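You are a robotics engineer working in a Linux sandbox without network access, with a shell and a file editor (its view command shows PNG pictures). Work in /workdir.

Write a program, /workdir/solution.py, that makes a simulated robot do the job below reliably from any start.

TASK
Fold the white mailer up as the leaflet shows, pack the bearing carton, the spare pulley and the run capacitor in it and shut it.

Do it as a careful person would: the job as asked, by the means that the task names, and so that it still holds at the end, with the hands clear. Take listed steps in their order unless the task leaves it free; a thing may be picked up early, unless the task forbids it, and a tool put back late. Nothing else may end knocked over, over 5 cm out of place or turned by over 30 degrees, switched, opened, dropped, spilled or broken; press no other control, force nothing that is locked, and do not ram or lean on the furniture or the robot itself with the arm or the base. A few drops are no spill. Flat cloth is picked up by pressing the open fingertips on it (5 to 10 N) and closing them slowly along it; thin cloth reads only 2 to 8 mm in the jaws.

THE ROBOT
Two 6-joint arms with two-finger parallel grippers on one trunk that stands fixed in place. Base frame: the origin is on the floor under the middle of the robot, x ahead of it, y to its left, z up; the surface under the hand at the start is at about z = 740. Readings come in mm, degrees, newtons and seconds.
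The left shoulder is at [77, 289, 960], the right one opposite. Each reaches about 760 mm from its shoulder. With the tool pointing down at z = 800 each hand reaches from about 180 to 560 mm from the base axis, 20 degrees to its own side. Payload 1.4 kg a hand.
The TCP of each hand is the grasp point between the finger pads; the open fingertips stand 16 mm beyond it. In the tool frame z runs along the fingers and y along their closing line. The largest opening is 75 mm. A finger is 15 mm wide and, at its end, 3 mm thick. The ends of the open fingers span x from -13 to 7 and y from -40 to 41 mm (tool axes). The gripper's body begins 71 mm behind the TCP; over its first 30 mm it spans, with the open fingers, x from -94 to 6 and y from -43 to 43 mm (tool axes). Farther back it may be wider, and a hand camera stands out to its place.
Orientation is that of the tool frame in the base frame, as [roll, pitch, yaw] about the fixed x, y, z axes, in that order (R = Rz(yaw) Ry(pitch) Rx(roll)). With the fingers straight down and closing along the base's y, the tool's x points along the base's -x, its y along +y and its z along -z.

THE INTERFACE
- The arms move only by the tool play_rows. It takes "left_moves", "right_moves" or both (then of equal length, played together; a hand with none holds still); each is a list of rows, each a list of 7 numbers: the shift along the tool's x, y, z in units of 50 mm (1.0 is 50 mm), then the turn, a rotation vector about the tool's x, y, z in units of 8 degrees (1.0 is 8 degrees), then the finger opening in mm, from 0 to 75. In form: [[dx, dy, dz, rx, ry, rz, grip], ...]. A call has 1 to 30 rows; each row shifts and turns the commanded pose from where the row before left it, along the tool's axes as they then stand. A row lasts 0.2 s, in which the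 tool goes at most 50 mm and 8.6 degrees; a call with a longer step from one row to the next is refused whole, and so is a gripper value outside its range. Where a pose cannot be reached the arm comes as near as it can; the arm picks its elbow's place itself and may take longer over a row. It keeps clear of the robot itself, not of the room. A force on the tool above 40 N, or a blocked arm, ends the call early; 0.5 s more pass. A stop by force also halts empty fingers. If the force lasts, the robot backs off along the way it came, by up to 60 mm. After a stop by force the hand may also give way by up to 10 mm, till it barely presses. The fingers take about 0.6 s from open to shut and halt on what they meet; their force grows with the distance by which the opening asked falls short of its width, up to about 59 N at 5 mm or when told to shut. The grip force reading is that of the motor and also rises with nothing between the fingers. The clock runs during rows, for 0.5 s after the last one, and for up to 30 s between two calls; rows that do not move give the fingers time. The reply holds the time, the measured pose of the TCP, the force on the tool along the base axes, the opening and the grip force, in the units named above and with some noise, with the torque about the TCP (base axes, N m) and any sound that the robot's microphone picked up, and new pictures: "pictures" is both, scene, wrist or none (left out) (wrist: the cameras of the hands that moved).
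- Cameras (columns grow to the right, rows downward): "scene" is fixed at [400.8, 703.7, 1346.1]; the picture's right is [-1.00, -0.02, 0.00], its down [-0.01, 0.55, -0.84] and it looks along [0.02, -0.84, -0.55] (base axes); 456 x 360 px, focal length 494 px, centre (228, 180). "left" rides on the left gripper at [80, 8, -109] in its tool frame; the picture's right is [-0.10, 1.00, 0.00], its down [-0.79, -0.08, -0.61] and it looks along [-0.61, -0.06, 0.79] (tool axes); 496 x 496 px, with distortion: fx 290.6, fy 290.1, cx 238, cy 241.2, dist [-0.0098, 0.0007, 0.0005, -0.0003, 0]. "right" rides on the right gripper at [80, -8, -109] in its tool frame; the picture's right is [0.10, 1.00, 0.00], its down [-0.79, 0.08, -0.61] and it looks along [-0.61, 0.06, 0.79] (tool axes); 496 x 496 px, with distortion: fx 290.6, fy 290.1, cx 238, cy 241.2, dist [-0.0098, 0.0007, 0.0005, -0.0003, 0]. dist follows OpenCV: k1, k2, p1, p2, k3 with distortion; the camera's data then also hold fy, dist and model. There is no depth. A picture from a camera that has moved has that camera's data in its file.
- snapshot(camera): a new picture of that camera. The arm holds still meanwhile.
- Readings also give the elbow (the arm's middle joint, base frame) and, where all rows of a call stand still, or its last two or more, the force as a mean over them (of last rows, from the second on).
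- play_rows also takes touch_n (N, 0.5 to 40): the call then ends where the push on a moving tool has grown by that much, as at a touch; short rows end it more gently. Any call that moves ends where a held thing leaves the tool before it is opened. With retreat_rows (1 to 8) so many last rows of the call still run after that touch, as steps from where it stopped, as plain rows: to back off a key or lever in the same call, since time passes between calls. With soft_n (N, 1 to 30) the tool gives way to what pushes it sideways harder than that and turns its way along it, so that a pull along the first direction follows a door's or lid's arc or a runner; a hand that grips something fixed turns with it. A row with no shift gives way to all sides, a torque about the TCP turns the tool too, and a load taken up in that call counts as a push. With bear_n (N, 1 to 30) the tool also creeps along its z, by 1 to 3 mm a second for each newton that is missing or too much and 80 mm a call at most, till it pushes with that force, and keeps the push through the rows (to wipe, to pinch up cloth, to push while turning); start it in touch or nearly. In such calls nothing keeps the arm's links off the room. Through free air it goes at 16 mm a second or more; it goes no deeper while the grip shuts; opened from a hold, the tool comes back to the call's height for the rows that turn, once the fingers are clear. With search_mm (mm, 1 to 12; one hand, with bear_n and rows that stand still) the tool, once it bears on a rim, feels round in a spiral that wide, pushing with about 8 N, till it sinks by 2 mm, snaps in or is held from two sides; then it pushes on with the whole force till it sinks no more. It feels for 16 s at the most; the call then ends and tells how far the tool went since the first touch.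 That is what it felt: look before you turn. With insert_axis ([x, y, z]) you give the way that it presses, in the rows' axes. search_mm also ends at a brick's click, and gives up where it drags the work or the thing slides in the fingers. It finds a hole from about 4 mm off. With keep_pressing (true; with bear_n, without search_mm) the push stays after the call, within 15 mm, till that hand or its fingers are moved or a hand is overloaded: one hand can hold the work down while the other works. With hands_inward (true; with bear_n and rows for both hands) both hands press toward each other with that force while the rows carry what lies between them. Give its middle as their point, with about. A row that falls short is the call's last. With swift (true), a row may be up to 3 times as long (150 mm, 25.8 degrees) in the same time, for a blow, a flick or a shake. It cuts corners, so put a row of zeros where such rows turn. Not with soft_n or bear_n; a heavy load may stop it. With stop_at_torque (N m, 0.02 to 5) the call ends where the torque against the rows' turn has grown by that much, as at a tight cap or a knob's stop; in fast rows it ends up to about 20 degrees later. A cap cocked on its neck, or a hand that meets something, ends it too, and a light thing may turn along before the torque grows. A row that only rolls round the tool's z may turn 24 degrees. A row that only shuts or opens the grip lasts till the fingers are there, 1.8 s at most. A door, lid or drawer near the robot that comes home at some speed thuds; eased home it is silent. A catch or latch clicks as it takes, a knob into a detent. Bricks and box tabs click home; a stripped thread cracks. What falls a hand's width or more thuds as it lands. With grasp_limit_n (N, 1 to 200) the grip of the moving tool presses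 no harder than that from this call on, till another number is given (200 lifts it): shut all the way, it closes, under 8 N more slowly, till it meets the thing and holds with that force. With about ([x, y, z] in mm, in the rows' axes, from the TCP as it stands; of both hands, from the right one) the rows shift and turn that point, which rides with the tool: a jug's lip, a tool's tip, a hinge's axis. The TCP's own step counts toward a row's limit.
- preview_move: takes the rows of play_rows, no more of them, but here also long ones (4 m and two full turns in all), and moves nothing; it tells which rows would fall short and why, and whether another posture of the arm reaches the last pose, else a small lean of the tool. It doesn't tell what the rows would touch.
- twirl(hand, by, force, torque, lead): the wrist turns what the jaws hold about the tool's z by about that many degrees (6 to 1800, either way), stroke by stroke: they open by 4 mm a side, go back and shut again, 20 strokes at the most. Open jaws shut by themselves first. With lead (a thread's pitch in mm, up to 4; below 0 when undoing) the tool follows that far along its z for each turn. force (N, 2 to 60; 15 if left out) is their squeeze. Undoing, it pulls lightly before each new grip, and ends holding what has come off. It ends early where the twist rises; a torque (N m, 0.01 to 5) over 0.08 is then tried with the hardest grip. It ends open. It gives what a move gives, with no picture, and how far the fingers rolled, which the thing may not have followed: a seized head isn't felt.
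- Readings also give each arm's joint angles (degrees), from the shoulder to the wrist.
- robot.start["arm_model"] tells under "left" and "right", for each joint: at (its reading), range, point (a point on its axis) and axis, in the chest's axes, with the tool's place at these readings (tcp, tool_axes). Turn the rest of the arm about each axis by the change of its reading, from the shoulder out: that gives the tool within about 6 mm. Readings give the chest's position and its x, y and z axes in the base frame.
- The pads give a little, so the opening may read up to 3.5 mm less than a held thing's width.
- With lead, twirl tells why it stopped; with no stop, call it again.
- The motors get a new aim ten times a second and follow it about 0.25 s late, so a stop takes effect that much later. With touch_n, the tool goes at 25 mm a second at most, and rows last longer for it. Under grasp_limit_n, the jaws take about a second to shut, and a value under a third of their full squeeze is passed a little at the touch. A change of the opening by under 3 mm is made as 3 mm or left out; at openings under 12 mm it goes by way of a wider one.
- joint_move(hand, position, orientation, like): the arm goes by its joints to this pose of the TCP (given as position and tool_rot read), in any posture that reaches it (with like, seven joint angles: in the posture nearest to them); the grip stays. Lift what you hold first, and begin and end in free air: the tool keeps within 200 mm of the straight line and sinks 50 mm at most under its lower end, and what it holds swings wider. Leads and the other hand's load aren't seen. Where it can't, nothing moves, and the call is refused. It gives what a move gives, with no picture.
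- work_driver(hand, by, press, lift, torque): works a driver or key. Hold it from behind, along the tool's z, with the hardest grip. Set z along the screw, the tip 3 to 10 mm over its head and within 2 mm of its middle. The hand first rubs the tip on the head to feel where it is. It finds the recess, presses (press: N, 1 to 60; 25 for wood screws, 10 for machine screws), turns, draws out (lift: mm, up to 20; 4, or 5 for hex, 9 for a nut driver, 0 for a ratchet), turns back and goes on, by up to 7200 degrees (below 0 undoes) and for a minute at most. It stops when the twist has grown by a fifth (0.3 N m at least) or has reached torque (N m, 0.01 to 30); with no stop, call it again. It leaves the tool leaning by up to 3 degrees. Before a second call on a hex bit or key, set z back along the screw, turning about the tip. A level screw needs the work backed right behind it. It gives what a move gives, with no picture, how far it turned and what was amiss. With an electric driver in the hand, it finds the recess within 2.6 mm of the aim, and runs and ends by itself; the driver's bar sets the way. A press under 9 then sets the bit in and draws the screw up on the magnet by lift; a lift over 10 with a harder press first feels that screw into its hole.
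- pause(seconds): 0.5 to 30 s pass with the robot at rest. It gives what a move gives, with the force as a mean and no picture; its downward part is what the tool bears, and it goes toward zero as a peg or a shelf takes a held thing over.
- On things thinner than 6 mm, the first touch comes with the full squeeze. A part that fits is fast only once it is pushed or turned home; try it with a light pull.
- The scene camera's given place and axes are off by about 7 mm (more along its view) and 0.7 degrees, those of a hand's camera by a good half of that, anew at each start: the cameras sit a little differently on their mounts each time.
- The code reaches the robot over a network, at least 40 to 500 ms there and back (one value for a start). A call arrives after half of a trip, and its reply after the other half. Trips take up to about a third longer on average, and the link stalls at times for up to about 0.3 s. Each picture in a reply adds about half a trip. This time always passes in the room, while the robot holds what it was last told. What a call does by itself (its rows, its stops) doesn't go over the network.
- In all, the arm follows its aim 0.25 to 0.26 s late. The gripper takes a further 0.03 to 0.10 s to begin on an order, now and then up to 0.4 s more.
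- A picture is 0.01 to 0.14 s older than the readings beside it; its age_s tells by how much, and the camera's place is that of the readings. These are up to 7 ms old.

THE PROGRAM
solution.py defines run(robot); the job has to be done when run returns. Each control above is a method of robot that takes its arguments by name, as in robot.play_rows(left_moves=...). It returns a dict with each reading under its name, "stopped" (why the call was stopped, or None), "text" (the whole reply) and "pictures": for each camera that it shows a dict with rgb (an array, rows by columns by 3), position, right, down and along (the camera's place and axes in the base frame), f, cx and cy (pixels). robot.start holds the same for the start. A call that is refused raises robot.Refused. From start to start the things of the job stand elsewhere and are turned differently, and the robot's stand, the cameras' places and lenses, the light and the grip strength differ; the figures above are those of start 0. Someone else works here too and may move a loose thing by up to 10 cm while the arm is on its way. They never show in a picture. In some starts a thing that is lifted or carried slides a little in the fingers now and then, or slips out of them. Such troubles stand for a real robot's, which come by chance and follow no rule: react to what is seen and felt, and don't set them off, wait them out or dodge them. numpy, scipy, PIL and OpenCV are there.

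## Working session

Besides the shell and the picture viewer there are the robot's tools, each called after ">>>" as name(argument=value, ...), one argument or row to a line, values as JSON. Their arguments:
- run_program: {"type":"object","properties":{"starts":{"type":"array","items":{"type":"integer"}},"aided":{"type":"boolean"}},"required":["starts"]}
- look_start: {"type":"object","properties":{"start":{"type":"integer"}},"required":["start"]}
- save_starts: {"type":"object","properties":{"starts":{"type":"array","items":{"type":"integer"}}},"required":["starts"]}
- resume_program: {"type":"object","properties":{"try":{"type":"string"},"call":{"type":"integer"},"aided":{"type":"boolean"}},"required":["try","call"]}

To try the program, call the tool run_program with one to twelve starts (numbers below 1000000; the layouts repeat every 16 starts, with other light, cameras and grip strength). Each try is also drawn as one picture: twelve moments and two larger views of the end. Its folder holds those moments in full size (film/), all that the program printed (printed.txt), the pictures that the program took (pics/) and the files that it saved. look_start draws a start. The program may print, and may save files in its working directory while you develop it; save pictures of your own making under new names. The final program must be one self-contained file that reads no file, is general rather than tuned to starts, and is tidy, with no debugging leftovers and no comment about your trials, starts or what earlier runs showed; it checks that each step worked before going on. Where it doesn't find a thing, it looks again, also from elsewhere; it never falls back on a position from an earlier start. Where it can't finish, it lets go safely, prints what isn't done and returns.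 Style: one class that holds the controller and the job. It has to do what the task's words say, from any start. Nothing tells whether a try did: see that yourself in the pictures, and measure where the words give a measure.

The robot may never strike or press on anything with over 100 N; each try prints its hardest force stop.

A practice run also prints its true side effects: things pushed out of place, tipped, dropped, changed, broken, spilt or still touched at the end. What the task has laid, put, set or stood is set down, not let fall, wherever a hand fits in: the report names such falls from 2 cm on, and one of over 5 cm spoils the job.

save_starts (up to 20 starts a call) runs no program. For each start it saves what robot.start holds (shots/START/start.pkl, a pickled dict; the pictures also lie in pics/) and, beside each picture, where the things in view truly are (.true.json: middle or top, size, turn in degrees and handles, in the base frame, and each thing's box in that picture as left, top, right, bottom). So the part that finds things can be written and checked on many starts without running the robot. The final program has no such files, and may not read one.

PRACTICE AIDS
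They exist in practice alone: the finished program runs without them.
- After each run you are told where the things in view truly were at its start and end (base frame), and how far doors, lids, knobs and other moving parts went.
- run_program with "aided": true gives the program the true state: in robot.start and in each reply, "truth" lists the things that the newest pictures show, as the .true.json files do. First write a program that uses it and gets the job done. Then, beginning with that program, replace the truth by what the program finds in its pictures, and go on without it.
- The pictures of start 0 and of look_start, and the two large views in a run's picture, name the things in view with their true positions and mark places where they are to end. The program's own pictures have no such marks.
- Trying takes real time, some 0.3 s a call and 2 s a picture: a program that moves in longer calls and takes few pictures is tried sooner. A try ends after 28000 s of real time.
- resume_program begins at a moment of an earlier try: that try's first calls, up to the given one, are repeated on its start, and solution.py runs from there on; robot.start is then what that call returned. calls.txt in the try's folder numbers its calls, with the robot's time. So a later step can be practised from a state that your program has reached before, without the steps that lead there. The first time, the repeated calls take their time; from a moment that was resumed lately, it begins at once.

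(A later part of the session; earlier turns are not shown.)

```bash
cd /workdir; sed -n 1,330p p/job.py
```

```text
    # ------------------------------------------------------------ folding a flap that lies on the table

    def pinch_key(self, flap, flip, spot, pitch, r, z, roll, grip, press=0.0, share=0.0):
        """The jaws astride a crease: the inner fingertip r beyond it and z over the table, rolled inward.

        That finger presses the parent panel down; the outer one bears a share of the force.
        """
        panel = PANELS[flap]
        R, t = frame(self.shape, 'floor')
        out = R @ panel.out
        crease = R @ (panel.hinge + spot * np.abs(cross(panel.out, UP))) + t - UP * CARD / 2
        tool = turn(cross(out, UP) * roll) @ axes(-UP, flip * out) @ turn(EY * pitch)
        tip = np.array([-3 - 7 * np.clip(pitch / 5, -1, 1), -flip * (grip / 2 + 3 * np.clip(roll / 10, 0, 1)), 16])
        key = key_at(crease + out * r + UP * z, tool, grip, -UP * press, tip)
        return key._replace(at=tip * (1, 1 - 2 * share, 1))

    def pinching(self, hand, flap):
        def make(flip, spot, pitch):
            return [self.pinch_key(flap, flip, spot, pitch, *pose) for pose in (
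                (-20, 75, 2, OPEN), (-10, 3, -2, OPEN, 20), (-15, 3, 48, 55, 20), (-55, 3, 2, OPEN, 20), (-55, 3, 48, 12, 20))]

        return Move(hand, make, [(-60, 35 * SIDE[hand], 60) if flap == 'front' else (78, 85, 92), (-25, 0, 25)], ('table', *PANELS))

    def prise(self, hand, key, length, angle):
        """Pinch a low flap's edge against the anchored finger and roll the hand, which bends it up."""
        edge, height = length * cos(angle) + 1.5 * sin(angle), length * sin(angle)
        anchor, start, top = OPEN - edge - 4.5, np.interp(angle, (5, 15), (-2.3, 2)), 20 if angle < 3 else 48
        self.move(hand, [key(-anchor, height + 25, start, OPEN), key(-anchor, 4, start, OPEN),
                         key(-anchor, 3, start, OPEN, 20, 0.125 * (angle < 7))], hold=1)
        gap = self.squeeze(hand, 14)
        if gap > edge - 8:
            anchor, rise = max(gap - edge, 0), height - gap * sin(start)
            gaps = np.arange(5, gap + 0.1, 0.5)

            def rolled(a):
                reach = np.hypot(gaps * cos(a) - rise * sin(a) - anchor, gaps * sin(a) + rise * cos(a))
                return key(-anchor, 3, a, gaps[np.abs(reach - length).argmin()], 20)

            self.move(hand, [rolled(a) for a in (*np.linspace(start, top, 7)[1:], top, *np.linspace(top, min(top, 25), 4))])
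            start = 20
        self.let_go(hand, [key(-anchor, 3, start, OPEN, 20), key(-anchor, 6, start / 2, OPEN), key(-20, 75, 2, OPEN)])

    def close_over(self, hand, key, length, angle, goal):
        """With one finger anchored, draw a raised flap up and over with the other."""
        anchor, top = min(OPEN - length * cos(angle) - 1.5 * sin(angle) - 4, length + 3), 48
        goal = min(goal, 90 + top + np.degrees(np.arcsin(min(1, (anchor * cos(top) - 3) / length))) if anchor > 25 else 128)
        self.move(hand, [key(-anchor, length * sin(angle) + 20, 2, OPEN), key(-anchor, 4, 2, OPEN),
                         key(-anchor, 3, 2, OPEN, 20)], hold=1)
        keys = []
        for a in np.linspace(angle, goal, 14)[1:]:
            roll = np.clip(a - max(angle, 45), 2, top)
            b = a - roll
            beyond = length * cos(b) + 1.5 * sin(b) if b < 90 else (1.5 + anchor * sin(roll) * cos(b)) / sin(b)
            keys.append(key(-anchor, 3, roll, min(OPEN, anchor * cos(roll) + beyond + 1.5 * sin(roll)), 20))
        self.move(hand, keys, hold=2, grasp_limit_n=20)
        self.move(hand, [key(-anchor, 3, top - 10, max(45, keys[-1].grip), 20), key(-anchor, 3, 10, OPEN, 20),
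                         key(-anchor, 6, 2, OPEN), key(-anchor, 75, 2, OPEN), key(-20, 75, 2, OPEN)])

    def fold_lying(self, flap):
        """Bend a flap whose parent lies on the table farther up."""
        panel, move = PANELS[flap], self.easier(lambda hand: self.pinching(hand, flap))
        length = ((panel.outline - panel.hinge[:2]) @ panel.out[:2]).max()
        key, angle = partial(self.pinch_key, flap, *self.approach(move, flap)), max(self.shape[flap], 0)
        self.expect({flap: angle + 12}, 15)
        if angle < 27:
            self.prise(move.hand, key, length, angle)
        else:
            self.close_over(move.hand, key, length, angle, 163)
        self.observe(move.hand, flap)

    # ------------------------------------------------------------ holding the card by its faces

    def grip_key(self, panel, point, come, flip, grip, change={}, force=ZERO):
        """The fingertips on both faces of a panel; `come` is the side that they come from, as an angle in the blank."""
        R, t = frame(self.shaped(change), panel)
        return key_at(R @ (*point, 0) + t, axes(-R @ (cos(come), sin(come), 0), flip * R[:, 2]), grip, force, TIP, change)

    def take(self, move, *needed, thickness=CARD):
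        """Shut the jaws on a panel at a move's second waypoint; returns the waypoints from that one on."""
        first, *keys = move.make(*self.approach(move, *needed))
        self.expect({}, 0)
        self.move(move.hand, [keys[0]._replace(grip=first.grip, force=ZERO)], hold=1)
        if not max(0.8, thickness - 4) < self.squeeze(move.hand, 200) < thickness + 3:
            raise Stuck(f'the {move.hand} hand did not catch the card')
        return keys

    def leave(self, hand, opening=40):
        """Let a panel go and draw the hand back."""
        key = self.key[hand]._replace(grip=opening, force=ZERO)
        self.let_go(hand, [self.key[hand]._replace(force=ZERO), key, key, backed(key, 55)], step=15)
        self.expect({}, 0)

    def overbending(self, hand):
        def make(flip, spot, slant, depth, ahead):
            keys = [self.grip_key('front', (spot, depth - 121.6), slant - 90, flip, 3, {'front': a}, -UP * push)
                    for a, push in np.linspace((self.shape['front'] + ahead, 1), (160, 3), 8)]
            aside = keys[0].R[:, 1] * flip * max(0, 63 * sin(ahead) - 27)
            astride = keys[0]._replace(p=keys[0].p - aside, grip=OPEN, force=ZERO, change={})
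            return [backed(astride, 50), astride, *keys]

        return Move(hand, make, [(-60, 0, 60), (-50, 0, 50), (20, 30, 32), (0, 5, 42)], ('front',))

    def raise_front(self):
        """Prise the front wall up; once the fingers fit round it, overbend it so that it springs back upright."""
        if self.shape['front'] < 19:
            return self.fold_lying('front')
        move = self.easier(self.overbending)
        hand, (_, astride, *keys) = move.hand, move.make(*self.approach(move, 'front'))
        self.expect({'front': 75, 'left front ear': -5, 'right front ear': -5, **self.place()}, 15)
        self.move(hand, [astride], hold=1)
        self.move(hand, keys[:1], grasp_limit_n=200)
        if not 0.8 < self.squeeze(hand, 200) < 9:
            raise Stuck('the front wall was not caught')
        self.move(hand, keys[1:], hold=2)
        self.move(hand, [key for key in keys[::-1] if key.change['front'] > 78])
        self.leave(hand)
        self.observe(hand, 'front')

    def lifting(self, hand, goal):
        s, ear = SIDE[hand], f'{hand} back ear'

        def make(flip, slant, end):
            keys = [self.grip_key(ear, (s * (120 - slant / 12), 82 + slant / 6), 90 - s * (90 - slant), flip, 3,
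                                  {'back': a, ear: e}, -UP * push)
                    for a, e, push in np.linspace((self.shape['back'], self.shape[ear], 3), (goal, end, 4), 6)]
            return [backed(keys[0], 55)._replace(grip=48), *keys]

        return Move(hand, make, [(-20, 0.8 * self.shape['back'] + 10, 80), (65, 85, 90)], (ear,))

    def raise_back(self, hand):
        """Turn the back wall up by its folded ear, in two grasps, and keep holding it upright."""
        ear = f'{hand} back ear'
        self.watch(OTHER[hand])
        if self.shape['back'] < 20:
            keys = self.take(self.lifting(hand, 70), ear)
            self.move(hand, keys[1:], hold=2)
            self.move(hand, [key for key in keys[::-1] if key.change['back'] > 29])
            self.expect(self.key[hand].change, 12)
            self.leave(hand)
            self.observe(hand, 'back', ear)
        keys = self.take(self.lifting(hand, 90), 'back', ear)
        self.move(hand, keys[1:], hold=2)
        self.expect(keys[-1].change, 6)
        self.steady(hand)

    def holding_front(self, hand):
        s = SIDE[hand]

        def make(flip, spot, slant):
            first, held = (self.grip_key('front', (s * spot, -97), s * slant - 90, flip, *rest)
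                           for rest in ((48,), (3, {'front': 86}, -UP * 8)))
            return [backed(first, 55), first, held]

        return Move(hand, make, [(20, 55, 65), (-10, 25, 50)], ('front',))

    def place(self):
        return {name: self.shape[name] for name in PLACE}

    def steady(self, hand, tilt=0.0, press=8.0):
        """With the hand that holds the mailer, press it down, level or tilted."""
        key, (R0, t0), (R1, t1) = self.key[hand], frame(self.shape, 'floor'), frame(self.shaped({'tilt': tilt}), 'floor')
        self.move(hand, [key._replace(p=R1 @ R0.T @ (key.p - t0) + t1, R=R1 @ R0.T @ key.R, force=-UP * press)], hold=1)
        self.shape['tilt'] = tilt

    def sliding(self, hand, place):
        def make(flip, spot, slant):
            keys = [self.grip_key('front', (spot, -97), slant - 90, flip, 3, dict(zip(PLACE, p), front=self.shape['front'] + 2))
                    for p in np.linspace([*self.place().values()], place, 5)]
            return [backed(keys[0], 55)._replace(grip=48), *keys]

        return Move(hand, make, [(-60, 0, 60), (-45, 0, 45)], ('front',))

    def slide(self, place):
        """Slide the mailer to another place by its front wall."""
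        move = self.easier(lambda hand: self.sliding(hand, place))
        self.move(move.hand, self.take(move, 'front')[1:], step=10, hold=2)
        self.expect(dict(zip(PLACE, place)), 12)
        self.leave(move.hand)
        self.observe(move.hand)

    # ------------------------------------------------------------ ears, wings and side walls

    def sweeping(self, hand, flap):
        panel, wing = PANELS[flap], 'wing' in flap
        heights, leans, reach = ((178, 192, 205), (20, 55, 90), 175) if wing else ((-100, -92, -85), (-20, 10, 70), 150)

        def make(flip, height, lean, nod):
            R, t = frame(self.shape, panel.parent)
            out, inward, up = R @ panel.out, R[:, 2], R[:, 1] * np.sign(height)
            hinge = R @ (panel.hinge + EY * height) + t
            tool = axes(inward * sin(nod) - (up * cos(lean) + out * sin(lean)) * cos(nod), flip * inward)

            def key(angle, radius, grip, push):
                force = (inward * cos(angle) - out * sin(angle)) * push
                return key_at(hinge + (out * cos(angle) + inward * sin(angle)) * radius, tool, grip, force,
                              TIP + EY * flip * grip / 2, {flap: max(self.shape[flap], angle + 10)})

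            start = min(self.shape[flap], 70) - 42
            keys = [key(a, 40, OPEN, np.clip(a / 80, 0, 1.3)) for a in np.linspace(start, 118, 7)]
            shut, wide = key(reach, 36, 36 * sin(reach) + 6, 0)._replace(touch=(panel.parent,)), key(125, 42, OPEN, 0)
            return [backed(keys[0], 50), *keys, shut, wide, backed(wide, 60)._replace(change={flap: 95})]

        return Move(hand, make, [heights, leans, (-25, 0, 25)], (flap,))

    def fold_round(self, hand, flap):
        """While the other hand holds its parent, sweep a standing flap round with one finger and squeeze it flat."""
        holder = OTHER[hand]
        self.watch(hand)
        keys = self.take(self.holding_lid(holder, 0) if 'wing' in flap else self.holding_front(holder))
        self.move(holder, keys[1:], hold=1)
        self.expect(keys[-1].change, 4)
        self.observe(hand)
        move = self.sweeping(hand, flap)
        first, *keys, wide, last = move.make(*self.choose(move))
        self.travel(hand, first)
        self.expect({flap: 85}, 30)
        self.move(hand, keys, hold=3, grasp_limit_n=200)
        self.move(hand, [wide, last])
        self.leave(holder)
        self.watch(hand)
        self.observe(holder, flap)

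    def rolling(self, hand):
        s, (outer, top, inner, *ears) = SIDE[hand], (f'{hand} {part}' for part in SIDE_PARTS)

        def bent(wall, bend):
            return {outer: wall, top: bend / 2, inner: bend / 2, **dict.fromkeys(ears, 90)}

        def make(flip, spot, low_lean, low_pitch, pitch):
            floor, centre = frame(self.shape, 'floor')

            def key(point, lean, nod, grip, change, force=ZERO):
                tool = axes(floor @ (-s * sin(lean) * cos(nod), sin(nod), -cos(lean) * cos(nod)),
                            floor @ (flip * s * cos(lean), 0, -flip * sin(lean)))
                return key_at(point, tool, grip, force, TIP - EY * flip * (grip / 2 + 1.5), change)

            keys = [key(floor @ (s * x, spot, z) + centre, low_lean, low_pitch, 0, {'tilt': s * 8})
                    for x, z in ((255, 25), (238, 8), (204, 8))]
            for wall, bend, push in ((25, 10, 0.5), (50, 20, 1), (85, 20, 2)):
                R, t = frame(self.shaped(bent(wall, bend)), inner)
                keys.append(key(R @ (s * 203, spot, -3) + t, low_lean, low_pitch, 0, bent(wall, bend), R[:, 2] * push))
            for x, z, low, bend, push in ((66, 88, 38, 35, 3), (52, 72, 34, 80, 3), (64, 62, 34, 95, 6), (52, 52, 32, 110, 4),
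                                          (62, 36, 30, 140, 4), (71, 25, 25, 160, 3)):
                lean = np.degrees(np.arctan2(z - low, 95 - x))
                keys.append(key(floor @ (s * x, spot, z) + centre, lean, pitch + (low_pitch - pitch) * lean / 60,
                                np.hypot(z - low, 95 - x) - 1.5, bent(90, bend), -UP * push - floor[:, 0] * s * 2 * (lean > 0)))
            return keys + [key(floor @ (s * x, spot, z) + centre, 0, pitch, grip, bent(90, 180), -UP * push)
                           for x, z, grip, push in ((83.5, 25, 10, 2), (83.5, 25, 10, 10), (72, 25, 34, 0), (60, 90, 60, 0))]

        return Move(hand, make, [(-20, 0, 20), (40, 52, 65), (-10, 20, 50), (0, 28, 50)], (outer, top, inner, 'table', *ears))

    def roll_side(self, hand):
        """While the other hand holds the mailer, get a finger under a side flap, push it up and over the ears,
        and squeeze its tabs home."""
        s, holder, move = SIDE[hand], OTHER[hand], self.rolling(hand)
        self.observe(hand)
        *keys, shut, pressed, wide, above = move.make(*self.choose(move))
        self.travel(hand, keys[0])
        self.expect(dict.fromkeys([f'{hand} {part}' for part in SIDE_PARTS[:3]], 50), 30)
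        self.steady(holder, s * 8, 3)
        self.move(hand, keys[1:3])
        self.steady(holder)
        self.move(hand, keys[3:6], grasp_limit_n=200)
        clicks, outward = self.clicks, frame(self.shape, 'floor')[0][:, 0] * s
        for _ in range(2):
            for key in keys[6:]:
                self.move(hand, [key], hold=1, grasp_limit_n=200)
            for _ in range(3):
                self.move(hand, [shut])
                self.squeeze(hand, 200)
                self.squeeze(hand, 1)
                self.move(hand, [pressed], hold=4)
                if self.clicks >= clicks + 2:
                    break
                self.let_go(hand, [shut._replace(grip=18)], hold=1)
            self.let_go(hand, [wide, above], step=15)
            if self.clicks > clicks:
                self.latched.append(hand)
                self.shape.update(shut.change, front=88, back=89)
                self.doubt.update(dict.fromkeys(shut.change, 2))
                return
            self.move(hand, [above._replace(p=above.p + outward * 50 + UP * 25),
                             keys[6]._replace(p=keys[6].p + outward * 55, force=ZERO)], step=15)
        raise Stuck(f'the tabs of the {hand} wall do not catch')

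    def holding_side(self, hand):
        def make(flip, spot, pitch):
            floor, centre = frame(self.shape, 'floor')
            key = key_at(floor @ (SIDE[hand] * 90, spot, 32) + centre,
                         axes(floor @ (0, sin(pitch), -cos(pitch)), flip * floor[:, 0]), 9, -UP * 8)
            return [backed(key, 55)._replace(grip=48), key]

        return Move(hand, make, [(-25, -5, 15), (0, 25, 55)], [f'{hand} {part}' for part in SIDE_PARTS])

    def first_side(self):
        """Fold the ears in, raise the back wall and roll one side wall over them."""
        for side in HANDS:
            self.repeat(f'fold the {side} front ear', lambda: self.shape[f'{side} front ear'] > 72,
                        lambda: self.fold_round(side, f'{side} front ear'), 3)
        holder = 'right' if self.shape['y'] < 0 else 'left'
        self.raise_back(holder)
        self.roll_side(OTHER[holder])

    def second_side(self):
        """Hold the mailer by its finished side wall and roll the other one."""
        holder = self.latched[0]
        if not self.squeezing[OTHER[holder]]:
            self.watch(OTHER[holder])
        self.take(self.holding_side(holder), thickness=3 * CARD + 1)
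        self.steady(holder)
        if self.squeezing[OTHER[holder]]:
            self.leave(OTHER[holder])
        self.watch(OTHER[holder])
        self.roll_side(OTHER[holder])
        self.leave(holder)
        self.expect({'lid': self.shape['lid']}, 6)
        self.observe(OTHER[holder])

    # ------------------------------------------------------------ packing

    def part_key(self, centre, across, pitch, grip):
        """The jaws on both sides of a part that stands at a point, their tips just over what it stands on."""
        tool = axes(-UP, across) @ turn(-EY * pitch)
        corner = centre + cross(UP, across) * (14 - pitch / 3) + UP * (3.5 + 20 * max(0, -sin(pitch)))
        return key_at(corner, tool, grip, at=TIP + 10 * EX)

    def carrying(self, hand, part):
        half, slot = PARTS[part].half, PARTS[part].slot
```

```bash
cd /workdir; sed -n 331,600p p/job.py; cat p/dev.py; cat p/off.py
```

```text
        def make(flip, pitch, back):
            centre, R, _ = self.lying(part)
            pick = self.part_key(centre - UP * half[2], R @ turn(UP * flip[0]) @ EX, pitch, OPEN)._replace(touch=(part, 'table'))
            floor, middle = frame(self.shape, 'floor')
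            put = self.part_key(floor @ (*slot, CARD / 2) + middle, flip[1] * floor[:, 0], pitch + back, 2 * half[0] + 6)
            put = put._replace(touch=('floor', *PARTS), force=-UP * 2)
            return [backed(pick, 40, 45), pick, backed(pick, 0, 90), backed(put, 0, 85), backed(put, 0, 40), put]

        return Move(hand, make, [(-10, 15, 45), (-12, 0, 12)], flips=[(a, s) for a in PARTS[part].turns for s in (1, -1)])

    def carry(self, move, part):
        """Take a part and set it down in the mailer."""
        hand, width = move.hand, 2 * PARTS[part].half[0]
        hover, pick, lifted, over, _, put = move.make(*self.approach(move))
        self.expect({}, 0)
        self.move(hand, [backed(pick, 10, 25), pick], step=12, hold=1)
        if abs(self.squeeze(hand, 30) - width + 1.5) > 4.5:
            self.let_go(hand, [pick, pick, hover], step=15)
            raise Stuck(f'the {part} was not caught')
        self.move(hand, [lifted._replace(grip=width)], step=15)
        del self.blocks[part]
        try:
            self.travel(hand, over._replace(grip=width))
        except Stuck:
            self.move(hand, [lifted, pick._replace(grip=width)])
            self.let_go(hand, [pick, pick, hover], step=15)
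            raise
        if self.gap(hand) > width - 8:
            self.move(hand, [put], hold=2)
        held = self.gap(hand) > width - 8
        self.let_go(hand, [put._replace(force=ZERO)] * 3 + [over] if held else [over], step=12)
        if held:
            self.packed.append(part)
        self.observe(hand)

    def dragging(self, hand, part, goal):
        def make(flip, roll, far, near):
            centre = self.lying(part)[0]
            shift = (goal - centre) * (1, 1, 0)
            top, keys = centre + UP * PARTS[part].half[2] + unit(shift) * 8, []
            for t in np.linspace(0, 1, 4):
                ahead = unit((top + shift * t - SHOULDER[hand]) * (1, 1, 0))
                lean = far + (near - far) * t
                tool = axes(ahead * sin(lean) - UP * cos(lean), cross(UP, ahead)) @ turn(UP * roll)
                corner = TIP - EX * 10 * np.clip(tool[2, 0] * 4, -1, 1)
                keys.append(key_at(top + shift * t + UP, tool, 0, -UP * 7 + unit(shift) * 2 * (t > 0), corner))
            return [backed(keys[0], 20, 40)._replace(grip=30), *keys, backed(keys[-1], 20, 40)._replace(grip=30)]

        return Move(hand, make, [(-110, 0, 110), (0, 25, 65), (0, 25, 50)], (part,), (1,))

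    def drag(self, part, goal):
        """Draw a part along the table with the fingertips pressed on its top."""
        move = self.easier(lambda hand: self.dragging(hand, part, goal))
        hand, keys = move.hand, move.make(*self.approach(move))
        self.expect({}, 0)
        self.move(hand, [backed(keys[1], 0, 8), keys[1]], hold=1)
        self.move(hand, keys[2:-1], hold=1)
        self.move(hand, [backed(keys[-2]), keys[-1]], step=15)
        self.blocks[part] = goal, *self.blocks[part][1:]
        self.observe(hand)

    def lying(self, part):
        if part not in self.blocks:
            raise Stuck(f'the {part} is not where it was')
        return self.blocks[part]

    def free_spots(self, part, shapes):
        """Places to which a part can be dragged straight, clear of the other parts and of the mailer in these shapes."""
        room, start = self.room, self.lying(part)[0]
        spots = grid(start, room.R, 360, 20).reshape(-1, 3)
        x, y, _ = ((spots - room.origin) @ room.R).T
        spots = spots[(x > room.left + 45) & (x < room.right - 45) & (y > room.front + 42) & (y < room.back - 45)]

        def gaps(points, shapes):
            others = [np.linalg.norm(points - self.blocks[name][0], axis=1) - 32 for name in PARTS if name in self.blocks and name != part]
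            return np.min(others + [panel_gaps(shape, points).min(0) for shape in shapes], 0)

        free, tight = gaps(spots, shapes) > 58, gaps(start[None], [self.shape])[0]
        for t in np.linspace(0.1, 0.9, 9):
            free &= gaps(start + (spots - start) * t, [self.shape]) > min(36, tight)
        return spots[free & (np.linalg.norm(spots - start, axis=1) > 25)]

    def search(self, part):
        """Look over the table and into the mailer for a part."""
        room = self.room
        targets = [room.origin + room.R @ (x, (room.front + room.back) / 2, 0) for x in (-280, -450, 150)]
        for target in (*targets[:1], self.middle(), *targets[1:]):
            if part in self.blocks:
                return
            hand = min(HANDS, key=lambda hand: np.linalg.norm(target - SHOULDER[hand]))
            self.watch(OTHER[hand])
            self.go_look(hand, target, 25, 0, 0, 400)
            self.follow_parts([self.view(hand, (1, 0.2)), self.view('scene', (2.5, 0.4))])
        self.lying(part)

    def pack(self):
        """Put the nearest part in the mailer, or first draw it to where a hand can take it."""
        def reach(point):
            return min(np.linalg.norm(point - SHOULDER[hand]) for hand in HANDS)

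        def best():
            return min((self.plan(move, 30, alone=True)[:2], i) for i, move in enumerate(moves))

        part = min(set(PARTS) - set(self.packed), key=lambda name: reach(self.blocks[name][0]) if name in self.blocks else np.inf)
        self.search(part)
        (floor, middle), block = frame(self.shape, 'floor'), self.blocks[part]
        if (np.abs((block[0] - middle) @ floor)[:2] < (75, 48)).all():
            self.packed.append(part)
            del self.blocks[part]
            return
        moves = [self.carrying(hand, part) for hand in HANDS]
        (_, room), i = best()
        if room > 2:
            self.watch(OTHER[HANDS[i]])
            return self.carry(moves[i], part)
        spots, tried = list(self.free_spots(part, [self.shape])), []
        while spots and len(tried) < 5 and (not tried or min(tried)[0][1] < 4):
            spot = min(spots, key=lambda p: 3 * max(reach(p), 500) + np.linalg.norm(p - block[0]))
            self.blocks[part] = spot, *block[1:]
            tried.append((best()[0], tuple(spot)))
            spots = [p for p in spots if np.linalg.norm(p - spot) > 50]
        self.blocks[part] = block
        if not tried:
            raise Stuck(f'there is no free place for the {part}')
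        self.drag(part, np.array(min(tried)[1]))

    # ------------------------------------------------------------ the lid

    def holding_lid(self, hand, bend):
        """Taking the upright lid by its tuck flap, and bending that forward by an angle."""
        s = SIDE[hand]

        def make(flip, spot, slant, back):
            now = self.shape['lid'], self.shape['tuck']
            keys = [self.grip_key('tuck', (s * spot, 268), 90 - s * slant, flip, 3, {'lid': a, 'tuck': b})
                    for a, b in (np.linspace(now, (back, bend), 6) if bend else [now, (0, 0)])]
            return [backed(keys[0], 55)._replace(grip=48), *keys]

        return Move(hand, make, [(-20, 25, 50), (-30, 20, 90), (0, 3, 10)], ('tuck',))

    def fork_key(self, flip, spot, nod, lid, tuck, far, push, pinch=False):
        """The front finger on the tuck flap, so far from its crease; the rear finger behind the lid, or pinching it."""
        floor, change = frame(self.shape, 'floor')[0], {'lid': lid, 'tuck': tuck}
        on_tuck = self.on('tuck', (spot, 237 + far, -1.5), change)
        line = (self.on('lid', (spot, 201, -1.5), change) - on_tuck) @ floor
        lean, grip = (np.degrees(np.arctan2(line[2], line[1])), np.linalg.norm(line)) if pinch else (0, OPEN)
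        tool = axes(floor @ (sin(nod), sin(lean) * cos(nod), -cos(lean) * cos(nod)), floor @ (0, cos(lean), sin(lean)) * flip)
        force = -UP if pinch else frame(self.shaped(change), 'tuck')[0][:, 2]
        return key_at(on_tuck, tool, grip, force * push, TIP - (8 * np.clip(nod / 10, -1, 1) * flip, flip * grip / 2, 0), change)

    def tucking(self, hand, shut):
        """Pushing the tuck flap down with a fingertip; to shut, also pinching it to the lid, steering it in and pressing."""
        def make(flip, spot, nod):
            lid, tuck = self.shape['lid'], self.shape['tuck']
            give_way = np.clip(72 - tuck, 8, 25)
            keys = [self.fork_key(flip, spot, nod, lid + give_way * a, tuck + (110 - tuck) * b, 35 if shut else far, push)
                    for a, b, far, push in ((0, 0, 49, 0.5), (0.5, 0.25, 50, 1.5), (0.85, 0.5, 49, 2.5), (1, 0.75, 46, 3), (1, 1, 43, 3))]
            if not shut:
                return [backed(keys[0], 0, 30), *keys, *keys[-2:0:-1], backed(keys[0], 0, 30)]
            tool, at = keys[0].R, keys[0].at * (1, -1, 1)
            keys += [self.fork_key(flip, spot, nod, a, b, 35, 3, True)
                     for a, b in ((max(lid + give_way + 4, 26), 113), (46, 115), (59, 116), (70, 112))]
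            keys += [key_at(self.on('lid', (spot, 203, -1.5), {'lid': a}), tool, OPEN, -UP * push, at, {'lid': a, 'tuck': 180 - a})
                     for a, push in ((73, 3), (90, 5), (90, 12))]
            return [backed(keys[0], 0, 30), *keys, backed(keys[-1], 0, 80)]

        return Move(hand, make, [(-35, 0, 35), (-45, 0, 45)], ('tuck', 'lid'))

    def shut_lid(self):
        """Fold the wings in, bend the tuck flap, and bring the lid down with the flap inside the front wall."""
        for side in HANDS[::-1]:
            self.repeat(f'fold the {side} wing', lambda: self.shape[f'{side} wing'] > 86,
                        lambda: self.fold_round(side, f'{side} wing'), 3)
        if self.shape['tuck'] < 30:
            move = self.easier(lambda hand: self.holding_lid(hand, 90))
            keys = self.take(move, 'lid', 'tuck')
            self.move(move.hand, keys[1:], hold=2)
            self.move(move.hand, [key for key in keys[::-1] if key.change['tuck'] >= 35])
            self.expect(self.key[move.hand].change, 12)
            self.leave(move.hand)
        else:
            shut = self.shape['tuck'] > 53
            move = self.easier(lambda hand: self.tucking(hand, shut))
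            keys = move.make(*self.approach(move, 'lid', 'tuck'))
            self.expect({'lid': 80, 'tuck': 90} if shut else {'lid': self.shape['lid'] + 3, 'tuck': self.shape['tuck'] + 10}, 30 if shut else 12)
            for key in keys[1:]:
                self.move(move.hand, [key], hold=1, grasp_limit_n=200)
        self.observe(move.hand, 'lid', *['tuck'] * (not self.shape['lid'] > 70))

    # ------------------------------------------------------------ the job

    def hands_off(self):
        """Let go of whatever is held and draw both hands back from the card."""
        self.shape['tilt'] = 0.0
        for hand in HANDS:
            if self.squeezing[hand] or self.clearance(hand, self.key[hand], self.arm(hand)[:0]) < 5:
                self.leave(hand, max(40, min(OPEN, self.gap(hand) + 10)))

    def repeat(self, what, done, step, tries):
        """Do a step until it is seen to be done."""
        why = 'it does not stay'
        for _ in range(tries):
            if done():
                return
            try:
                step()
            except Stuck as trouble:
                why = trouble
                self.trouble(what, trouble)
                self.hands_off()
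                self.expect(self.place(), 15)
                self.observe(min(HANDS, key=lambda hand: np.linalg.norm(self.key[hand].p - self.middle())))
        if not done():
            raise Stuck(f'could not {what}: {why}')

    def trouble(self, what, trouble):
        print(f'Trying again to {what}: {trouble}.')

    def work(self):
        self.repeat('raise the front wall', lambda: self.shape['front'] > 82.5, self.raise_front, 12)
        place = self.work_place()
        self.repeat('slide the mailer into reach', lambda: np.linalg.norm(np.subtract([*self.place().values()], place) * (1, 1, 3)) < 25,
                    lambda: self.slide(place), 3)
        for side in HANDS:
            self.repeat(f'fold the {side} back ear', lambda: self.shape[f'{side} back ear'] > 79,
                        lambda: self.fold_lying(f'{side} back ear'), 12)
        self.repeat('make the first side wall', lambda: len(self.latched) > 0, self.first_side, 3)
        self.repeat('make the second side wall', lambda: len(self.latched) > 1, self.second_side, 3)
        self.repeat('pack the parts', lambda: len(self.packed) == len(PARTS), self.pack, 15)
        self.repeat('shut the lid', lambda: self.shape['lid'] > 85, self.shut_lid, 9)

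    def work_place(self):
        return 400, -140, -105

    def run(self):
        try:
            self.survey()
            self.work()
            print('The mailer is folded, packed and shut.')
        except Stuck as trouble:
            print(f'Not done: {trouble}.  Packed so far: {", ".join(self.packed) or "nothing"}; the mailer is not shut.')
        try:
            self.hands_off()
            for hand in HANDS:
                self.watch(hand)
        except Stuck as trouble:
            print(f'The hands are not quite clear: {trouble}.')


import pickle, json, traceback, time
np.set_printoptions(precision=1, suppress=True, linewidth=200)
def things(t):
    if isinstance(t, dict): t = t.get('things', t)
    return {x['name'].replace('white mailer ', ''): x for x in t or []}
TNAME = {'front': 'front wall', 'back': 'back wall', 'lid': 'lid', 'tuck': 'tuck flap'}
for _s in HANDS:
    TNAME.update({f'{_s} front ear': f'{_s} front ear', f'{_s} back ear': f'{_s} back ear', f'{_s} outer': f'{_s} outer wall', f'{_s} top': f'{_s} wall top', f'{_s} inner': f'{_s} inner wall', f'{_s} wing': f'{_s} lid wing'})
def short(n): return ''.join(w[0] for w in n.split()) if ' ' in n else n
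def true_shape(T,shape,ref):
    shape={**FLAT,**shape}
    for n,t in TNAME.items():
        if t in T: shape[n]=T[t]['now']
    R = turn(UP * ref[2]); cal = lambda p: R @ np.array(p, float) + (*ref[:2], 0); A, B = [], []
    for n, t in TNAME.items():
        if t in T:
            Rs, ts = frame({**shape, 'x': 0, 'y': 0, 'yaw': 0, 'tilt': 0}, n); P = PANELS[n]
            mid = np.r_[P.hinge[:2] + np.abs(cross(P.out, UP))[:2] * (P.outline.min(0) + P.outline.max(0)) / 2, 0]
            if 'wing' not in n and 'ear' not in n: A.append((Rs @ mid + ts)[:2]); B.append(cal(T[t]['pivot'])[:2])
    if len(A)>2:
        A, B = np.array(A) @ (1, 1j), np.array(B) @ (1, 1j); r = np.sum((B - B.mean()) * np.conj(A - A.mean())); r /= abs(r); c = B.mean() - r * A.mean()
        shape.update(x=c.real, y=c.imag, yaw=np.degrees(np.angle(r)))
    return shape
class Dev(MailerJob):
    SKIP = ('robot', 'reply', 'out', 'T', 'pics', 't0')
    def __init__(self, robot):
        self.n = 0; self.out = open('out.txt', 'w', buffering=1); self.ref = None; self.T = {}; self.pics = []; self.t0 = time.time(); self.marks = 0
        super().__init__(robot)
    def say(self, *a): print(*a, file=self.out)
    def state(self): return {k: (v if k not in ('key', 'seen_from') else {h: x and tuple(x) for h, x in v.items()}) if k != 'room' else v and tuple(v) for k, v in self.__dict__.items() if k not in self.SKIP}
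    def keep(self): pickle.dump(self.state(), open(f'st{self.n}.pkl', 'wb'))
    def load(self, f):
        self.__dict__.update(pickle.load(open(f, 'rb')) if isinstance(f, str) else f); self.room = self.room and Room(*self.room)
        for k in ('key', 'seen_from'): setattr(self, k, {h: x and Key(*x) for h, x in getattr(self, k).items()})
    def call(self, control, **a):
        try: super().call(control, **a)
        except Stuck as e: self.say('REFUSED', self.n, e); raise
        finally: self.n += 1
        if control == 'snapshot': self.T.update(things(self.reply.get('truth'))); return
        txt = [l for l in self.reply['text'].split('\n') if not l.startswith(('left_', 'right_', 'time', 'chest', 'left joints', 'right joints', 'stops so far'))]
        if txt: self.say('TXT', self.n, ' '.join(txt)[:170])
    def choose(self, move):
        self.last = None; v = super().choose(move); return v
    def plan(self, move, *a, **k):
        r = super().plan(move, *a, **k)
        if not k.get('alone') and 'go_look' not in move.make.__qualname__: self.say('  plan', move.hand[0], move.make.__qualname__.split('.')[1], np.array(r[:2]), r[2][0], np.array(r[2][1:]))
        return r
    def view(self, camera, spread, picture=None):
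        v = super().view(camera, spread, picture); self.pics.append(dict(n=self.n, camera=camera, lens=v.lens, q=v.q, t=v.t, R=v.R, spread=spread, tint=self.tint[camera], arms={h: (*self.here(h)[:2], self.gap(h), self.read_joints(h)) for h in HANDS})); return v
    def repeat(self, what, done, step, tries):
        def marked():
            self.keep(); self.say(f'== {self.n} {what} ({time.time()-self.t0:.0f}s)'); step()
        super().repeat(what, done, marked, tries)
    def trouble(self, what, trouble): self.say('TROUBLE', self.n, what, trouble)
    def survey(self):
        try: super().survey()
        finally: pickle.dump(dict(pics=self.pics, T=self.T), open('survey.pkl', 'wb')); self.pics = []
        t = true_shape(self.T, FLAT, (0, 0, 0)); d = self.shape['yaw'] - t['yaw']
        self.ref = np.r_[np.array([self.shape['x'], self.shape['y']]) - turn(UP * d)[:2, :2] @ (t['x'], t['y']), d] if self.T else np.zeros(3)
        self.say('SURVEY', self.n, np.array([*self.place().values()]), 'ref', self.ref, 'room', round(turn_of(self.room.R)[2]), np.array(self.room[2:]), self.parts(), f'{time.time()-self.t0:.0f}s'); self.keep()
    def parts(self):
        out = []
        for n in PARTS:
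            if n in self.T and n not in self.packed:
                c = turn(UP * self.ref[2]) @ self.T[n]['centre'] + (*self.ref[:2], 0); m = 180 if n[0] == 'r' else 90
                if n not in self.blocks: out.append(n[:3] + '?'); continue
                e = np.linalg.norm((self.blocks[n][0] - c)[:2]); a = 0 if n[0] == 's' else (turn_of(self.blocks[n][1])[2] - self.T[n]['yaw'] - self.ref[2] + m / 2) % m - m / 2
                if e > 5.5 or abs(a) > 7: out.append(f'{n[:3]}:{e:.0f}/{a:.0f}')
        return ' '.join(out)
    def observe(self, hand, *needed):
        self.T = {}; self.pics = []; before = self.state(); before = pickle.loads(pickle.dumps(before)); n0 = self.n
        try: return super().observe(hand, *needed)
        finally:
            t = true_shape(self.T, self.shape, self.ref); s = self.shape
            pickle.dump(dict(pics=self.pics, T=self.T, before=before, after=dict(s), needed=needed), open(f'ob{self.n}.pkl', 'wb'))
            bad = ' '.join(f'{short(k)}:{wrap(s[k]-t[k]):.0f}' for k in FLAT if abs(wrap(s[k] - t[k])) > (1.5 if k == 'yaw' else 3.5 if k in PLACE else 4.5) and not (k.split()[0] in self.latched and 'wing' not in k))
            self.say('#', self.n, hand[0], len(self.pics), np.array([t[k] for k in PLACE]).round().astype(int), ' '.join(f'{short(k)}={t[k]:.0f}' for k in CREASES if abs(t[k]) > 2.5 and not (k.split()[0] in self.latched and 'wing' not in k)), '!! ' * bool(bad) + bad, self.parts())
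def run(robot):
    c = Dev(robot)
    try: exp(c)
    except Exception: c.say(traceback.format_exc()[-900:])
    c.keep(); c.say('END', c.n, f'{time.time()-c.t0:.0f}s')
import sys,os,time
exec(''.join(open('/workdir/p/'+f).read() for f in('base.py','sight.py','ctl.py','job.py','dev.py') if os.path.exists('/workdir/p/'+f)))
class Off(Dev):
    """runs the planners without a robot: moves are taken as done"""
    def __init__(s,f,quiet=False):
        s.load(f); s.quiet=quiet; s.seen=[]; s.reply={}; s.clicks=0
    def say(s,*a):
        if not s.quiet: print(*a)
    def keep(s): pass
    def play(s,hand,path,**o): s.key[hand]=path[-1]; return True
    def squeeze(s,hand,f): s.key[hand]=s.key[hand]._replace(grip=48 if f==30 else 3); s.squeezing[hand]=True; s.clicks+=2; return s.key[hand].grip
    def gap(s,hand): return s.key[hand].grip
    def drag(s,hand,part,goal): super().drag(hand,part,goal); c,R,h=s.blocks[part]; s.blocks[part]=(np.r_[goal,c[2]],R,h)
    def carry(s,hand,part,keys): super().carry(hand,part,keys); R,t=frame(s.shape,'floor'); s.blocks[part]=(R@(*PARTS[part].slot,11)+t,R,PARTS[part].half)
    def take(s,*a,**k): super().take(*a,**k); s.key[a[0]]=a[1]; return True
    def check(s,hand,*a): s.seen.append((dict(s.key),s.shaped(s.key[hand].change)))
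    def observe(s,hand): s.shape.update(s.key[hand].change); s.check(hand)
    def why(s,hand,keys,touch):
        for k in keys:
            b=arm_balls(hand,k.p,k.R,k.grip); P,r=b[:,:3],b[:,3]; card=panel_gaps(s.shaped(k.change),P)-r; t=P[:,2]-r-TABLE
            for n in (*touch,*k.touch):
                if n=='table' or n in INDEX: (t if n=='table' else card[INDEX[n]])[:FINGERS]=99
            i,j=np.unravel_index(card.argmin(),card.shape); q,room=s.aim(hand,k)
            print(q.round(),f'room {room:.0f} clear {s.clearance(hand,k,touch):.0f} card {card.min():.0f} {list(PANELS)[i]} ball {j-FINGERS} table {t.min():.0f}',{n[:4]:round((block_gaps(P,*B)-r).min()) for n,B in s.blocks.items()})
    def choose(s,hand,what,make,ranges,touch=(),**o):
        cost,room,v=s.plan(hand,make,ranges,touch,**o); s.rooms=getattr(s,'rooms',[])+[(what,round(room))]
        if room<2 and not s.quiet: print(what); s.why(hand,make(*v),touch)
        return v
def draw(scenes,views=((-60,30),(30,25)),size=330,f='/workdir/w/v.png',scale=0.62):
    ims=[]
    for keys,shape in scenes:
      for az,el in views:
        im=np.full((size,size,3),235,'u1'); az=az+shape['yaw']; d=np.array([cos(el)*cos(az),cos(el)*sin(az),sin(el)]); r=unit(cross(UP,d)); u=cross(d,r); c=np.array([shape['x'],shape['y'],830])
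        pr=lambda P:np.c_[(P-c)@r*scale+size/2,-(P-c)@u*scale+size/2]; L=[]
        for n,P in PANELS.items():
            R,t=frame(shape,n); W=np.c_[P.outline,np.zeros(len(P.outline))]@R.T+t; L.append(((W.mean(0)-c)@d-(500 if W[:,2].max()<750 else 0),'p',W,int(170+70*abs(R[:,2]@unit([.3,.5,.8])))))
        for h,k in keys.items():
            for i,b in enumerate(arm_balls(h,k.p,k.R,k.grip)): L.append(((b[:3]-c)@d,'b',b,(200,60,60) if i==FINGERS+11 else (70,70,160) if h=='left' else (60,130,60)))
        for _,t,W,col in sorted(L,key=lambda x:x[0]):
            if t=='p': Q=pr(W).round().astype('i4'); cv2.fillPoly(im,[Q],(col,col,col-25)); cv2.polylines(im,[Q],True,(90,60,20),1)
            else: q=tuple(pr(W[None,:3])[0].round().astype(int).tolist()); cv2.circle(im,q,max(1,int(W[3]*scale)),col,-1); cv2.circle(im,q,max(1,int(W[3]*scale)),(20,20,20),1)
        ims.append(im)
    k=4
    while len(ims)%k: ims.append(ims[0]*0)
    cv2.imwrite(f,np.vstack([np.hstack(ims[i:i+k]) for i in range(0,len(ims),k)])[...,::-1])
def _lying(s,hand,flap,spots,rest):
    try:
        s.shape[flap]=0; old=s.observe; s.observe=lambda h: s.shape.update({flap:rest}); MailerJob.fold_lying(s,hand,flap,spots,rest)
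    finally: del s.observe
Off.fold_lying=_lying
```

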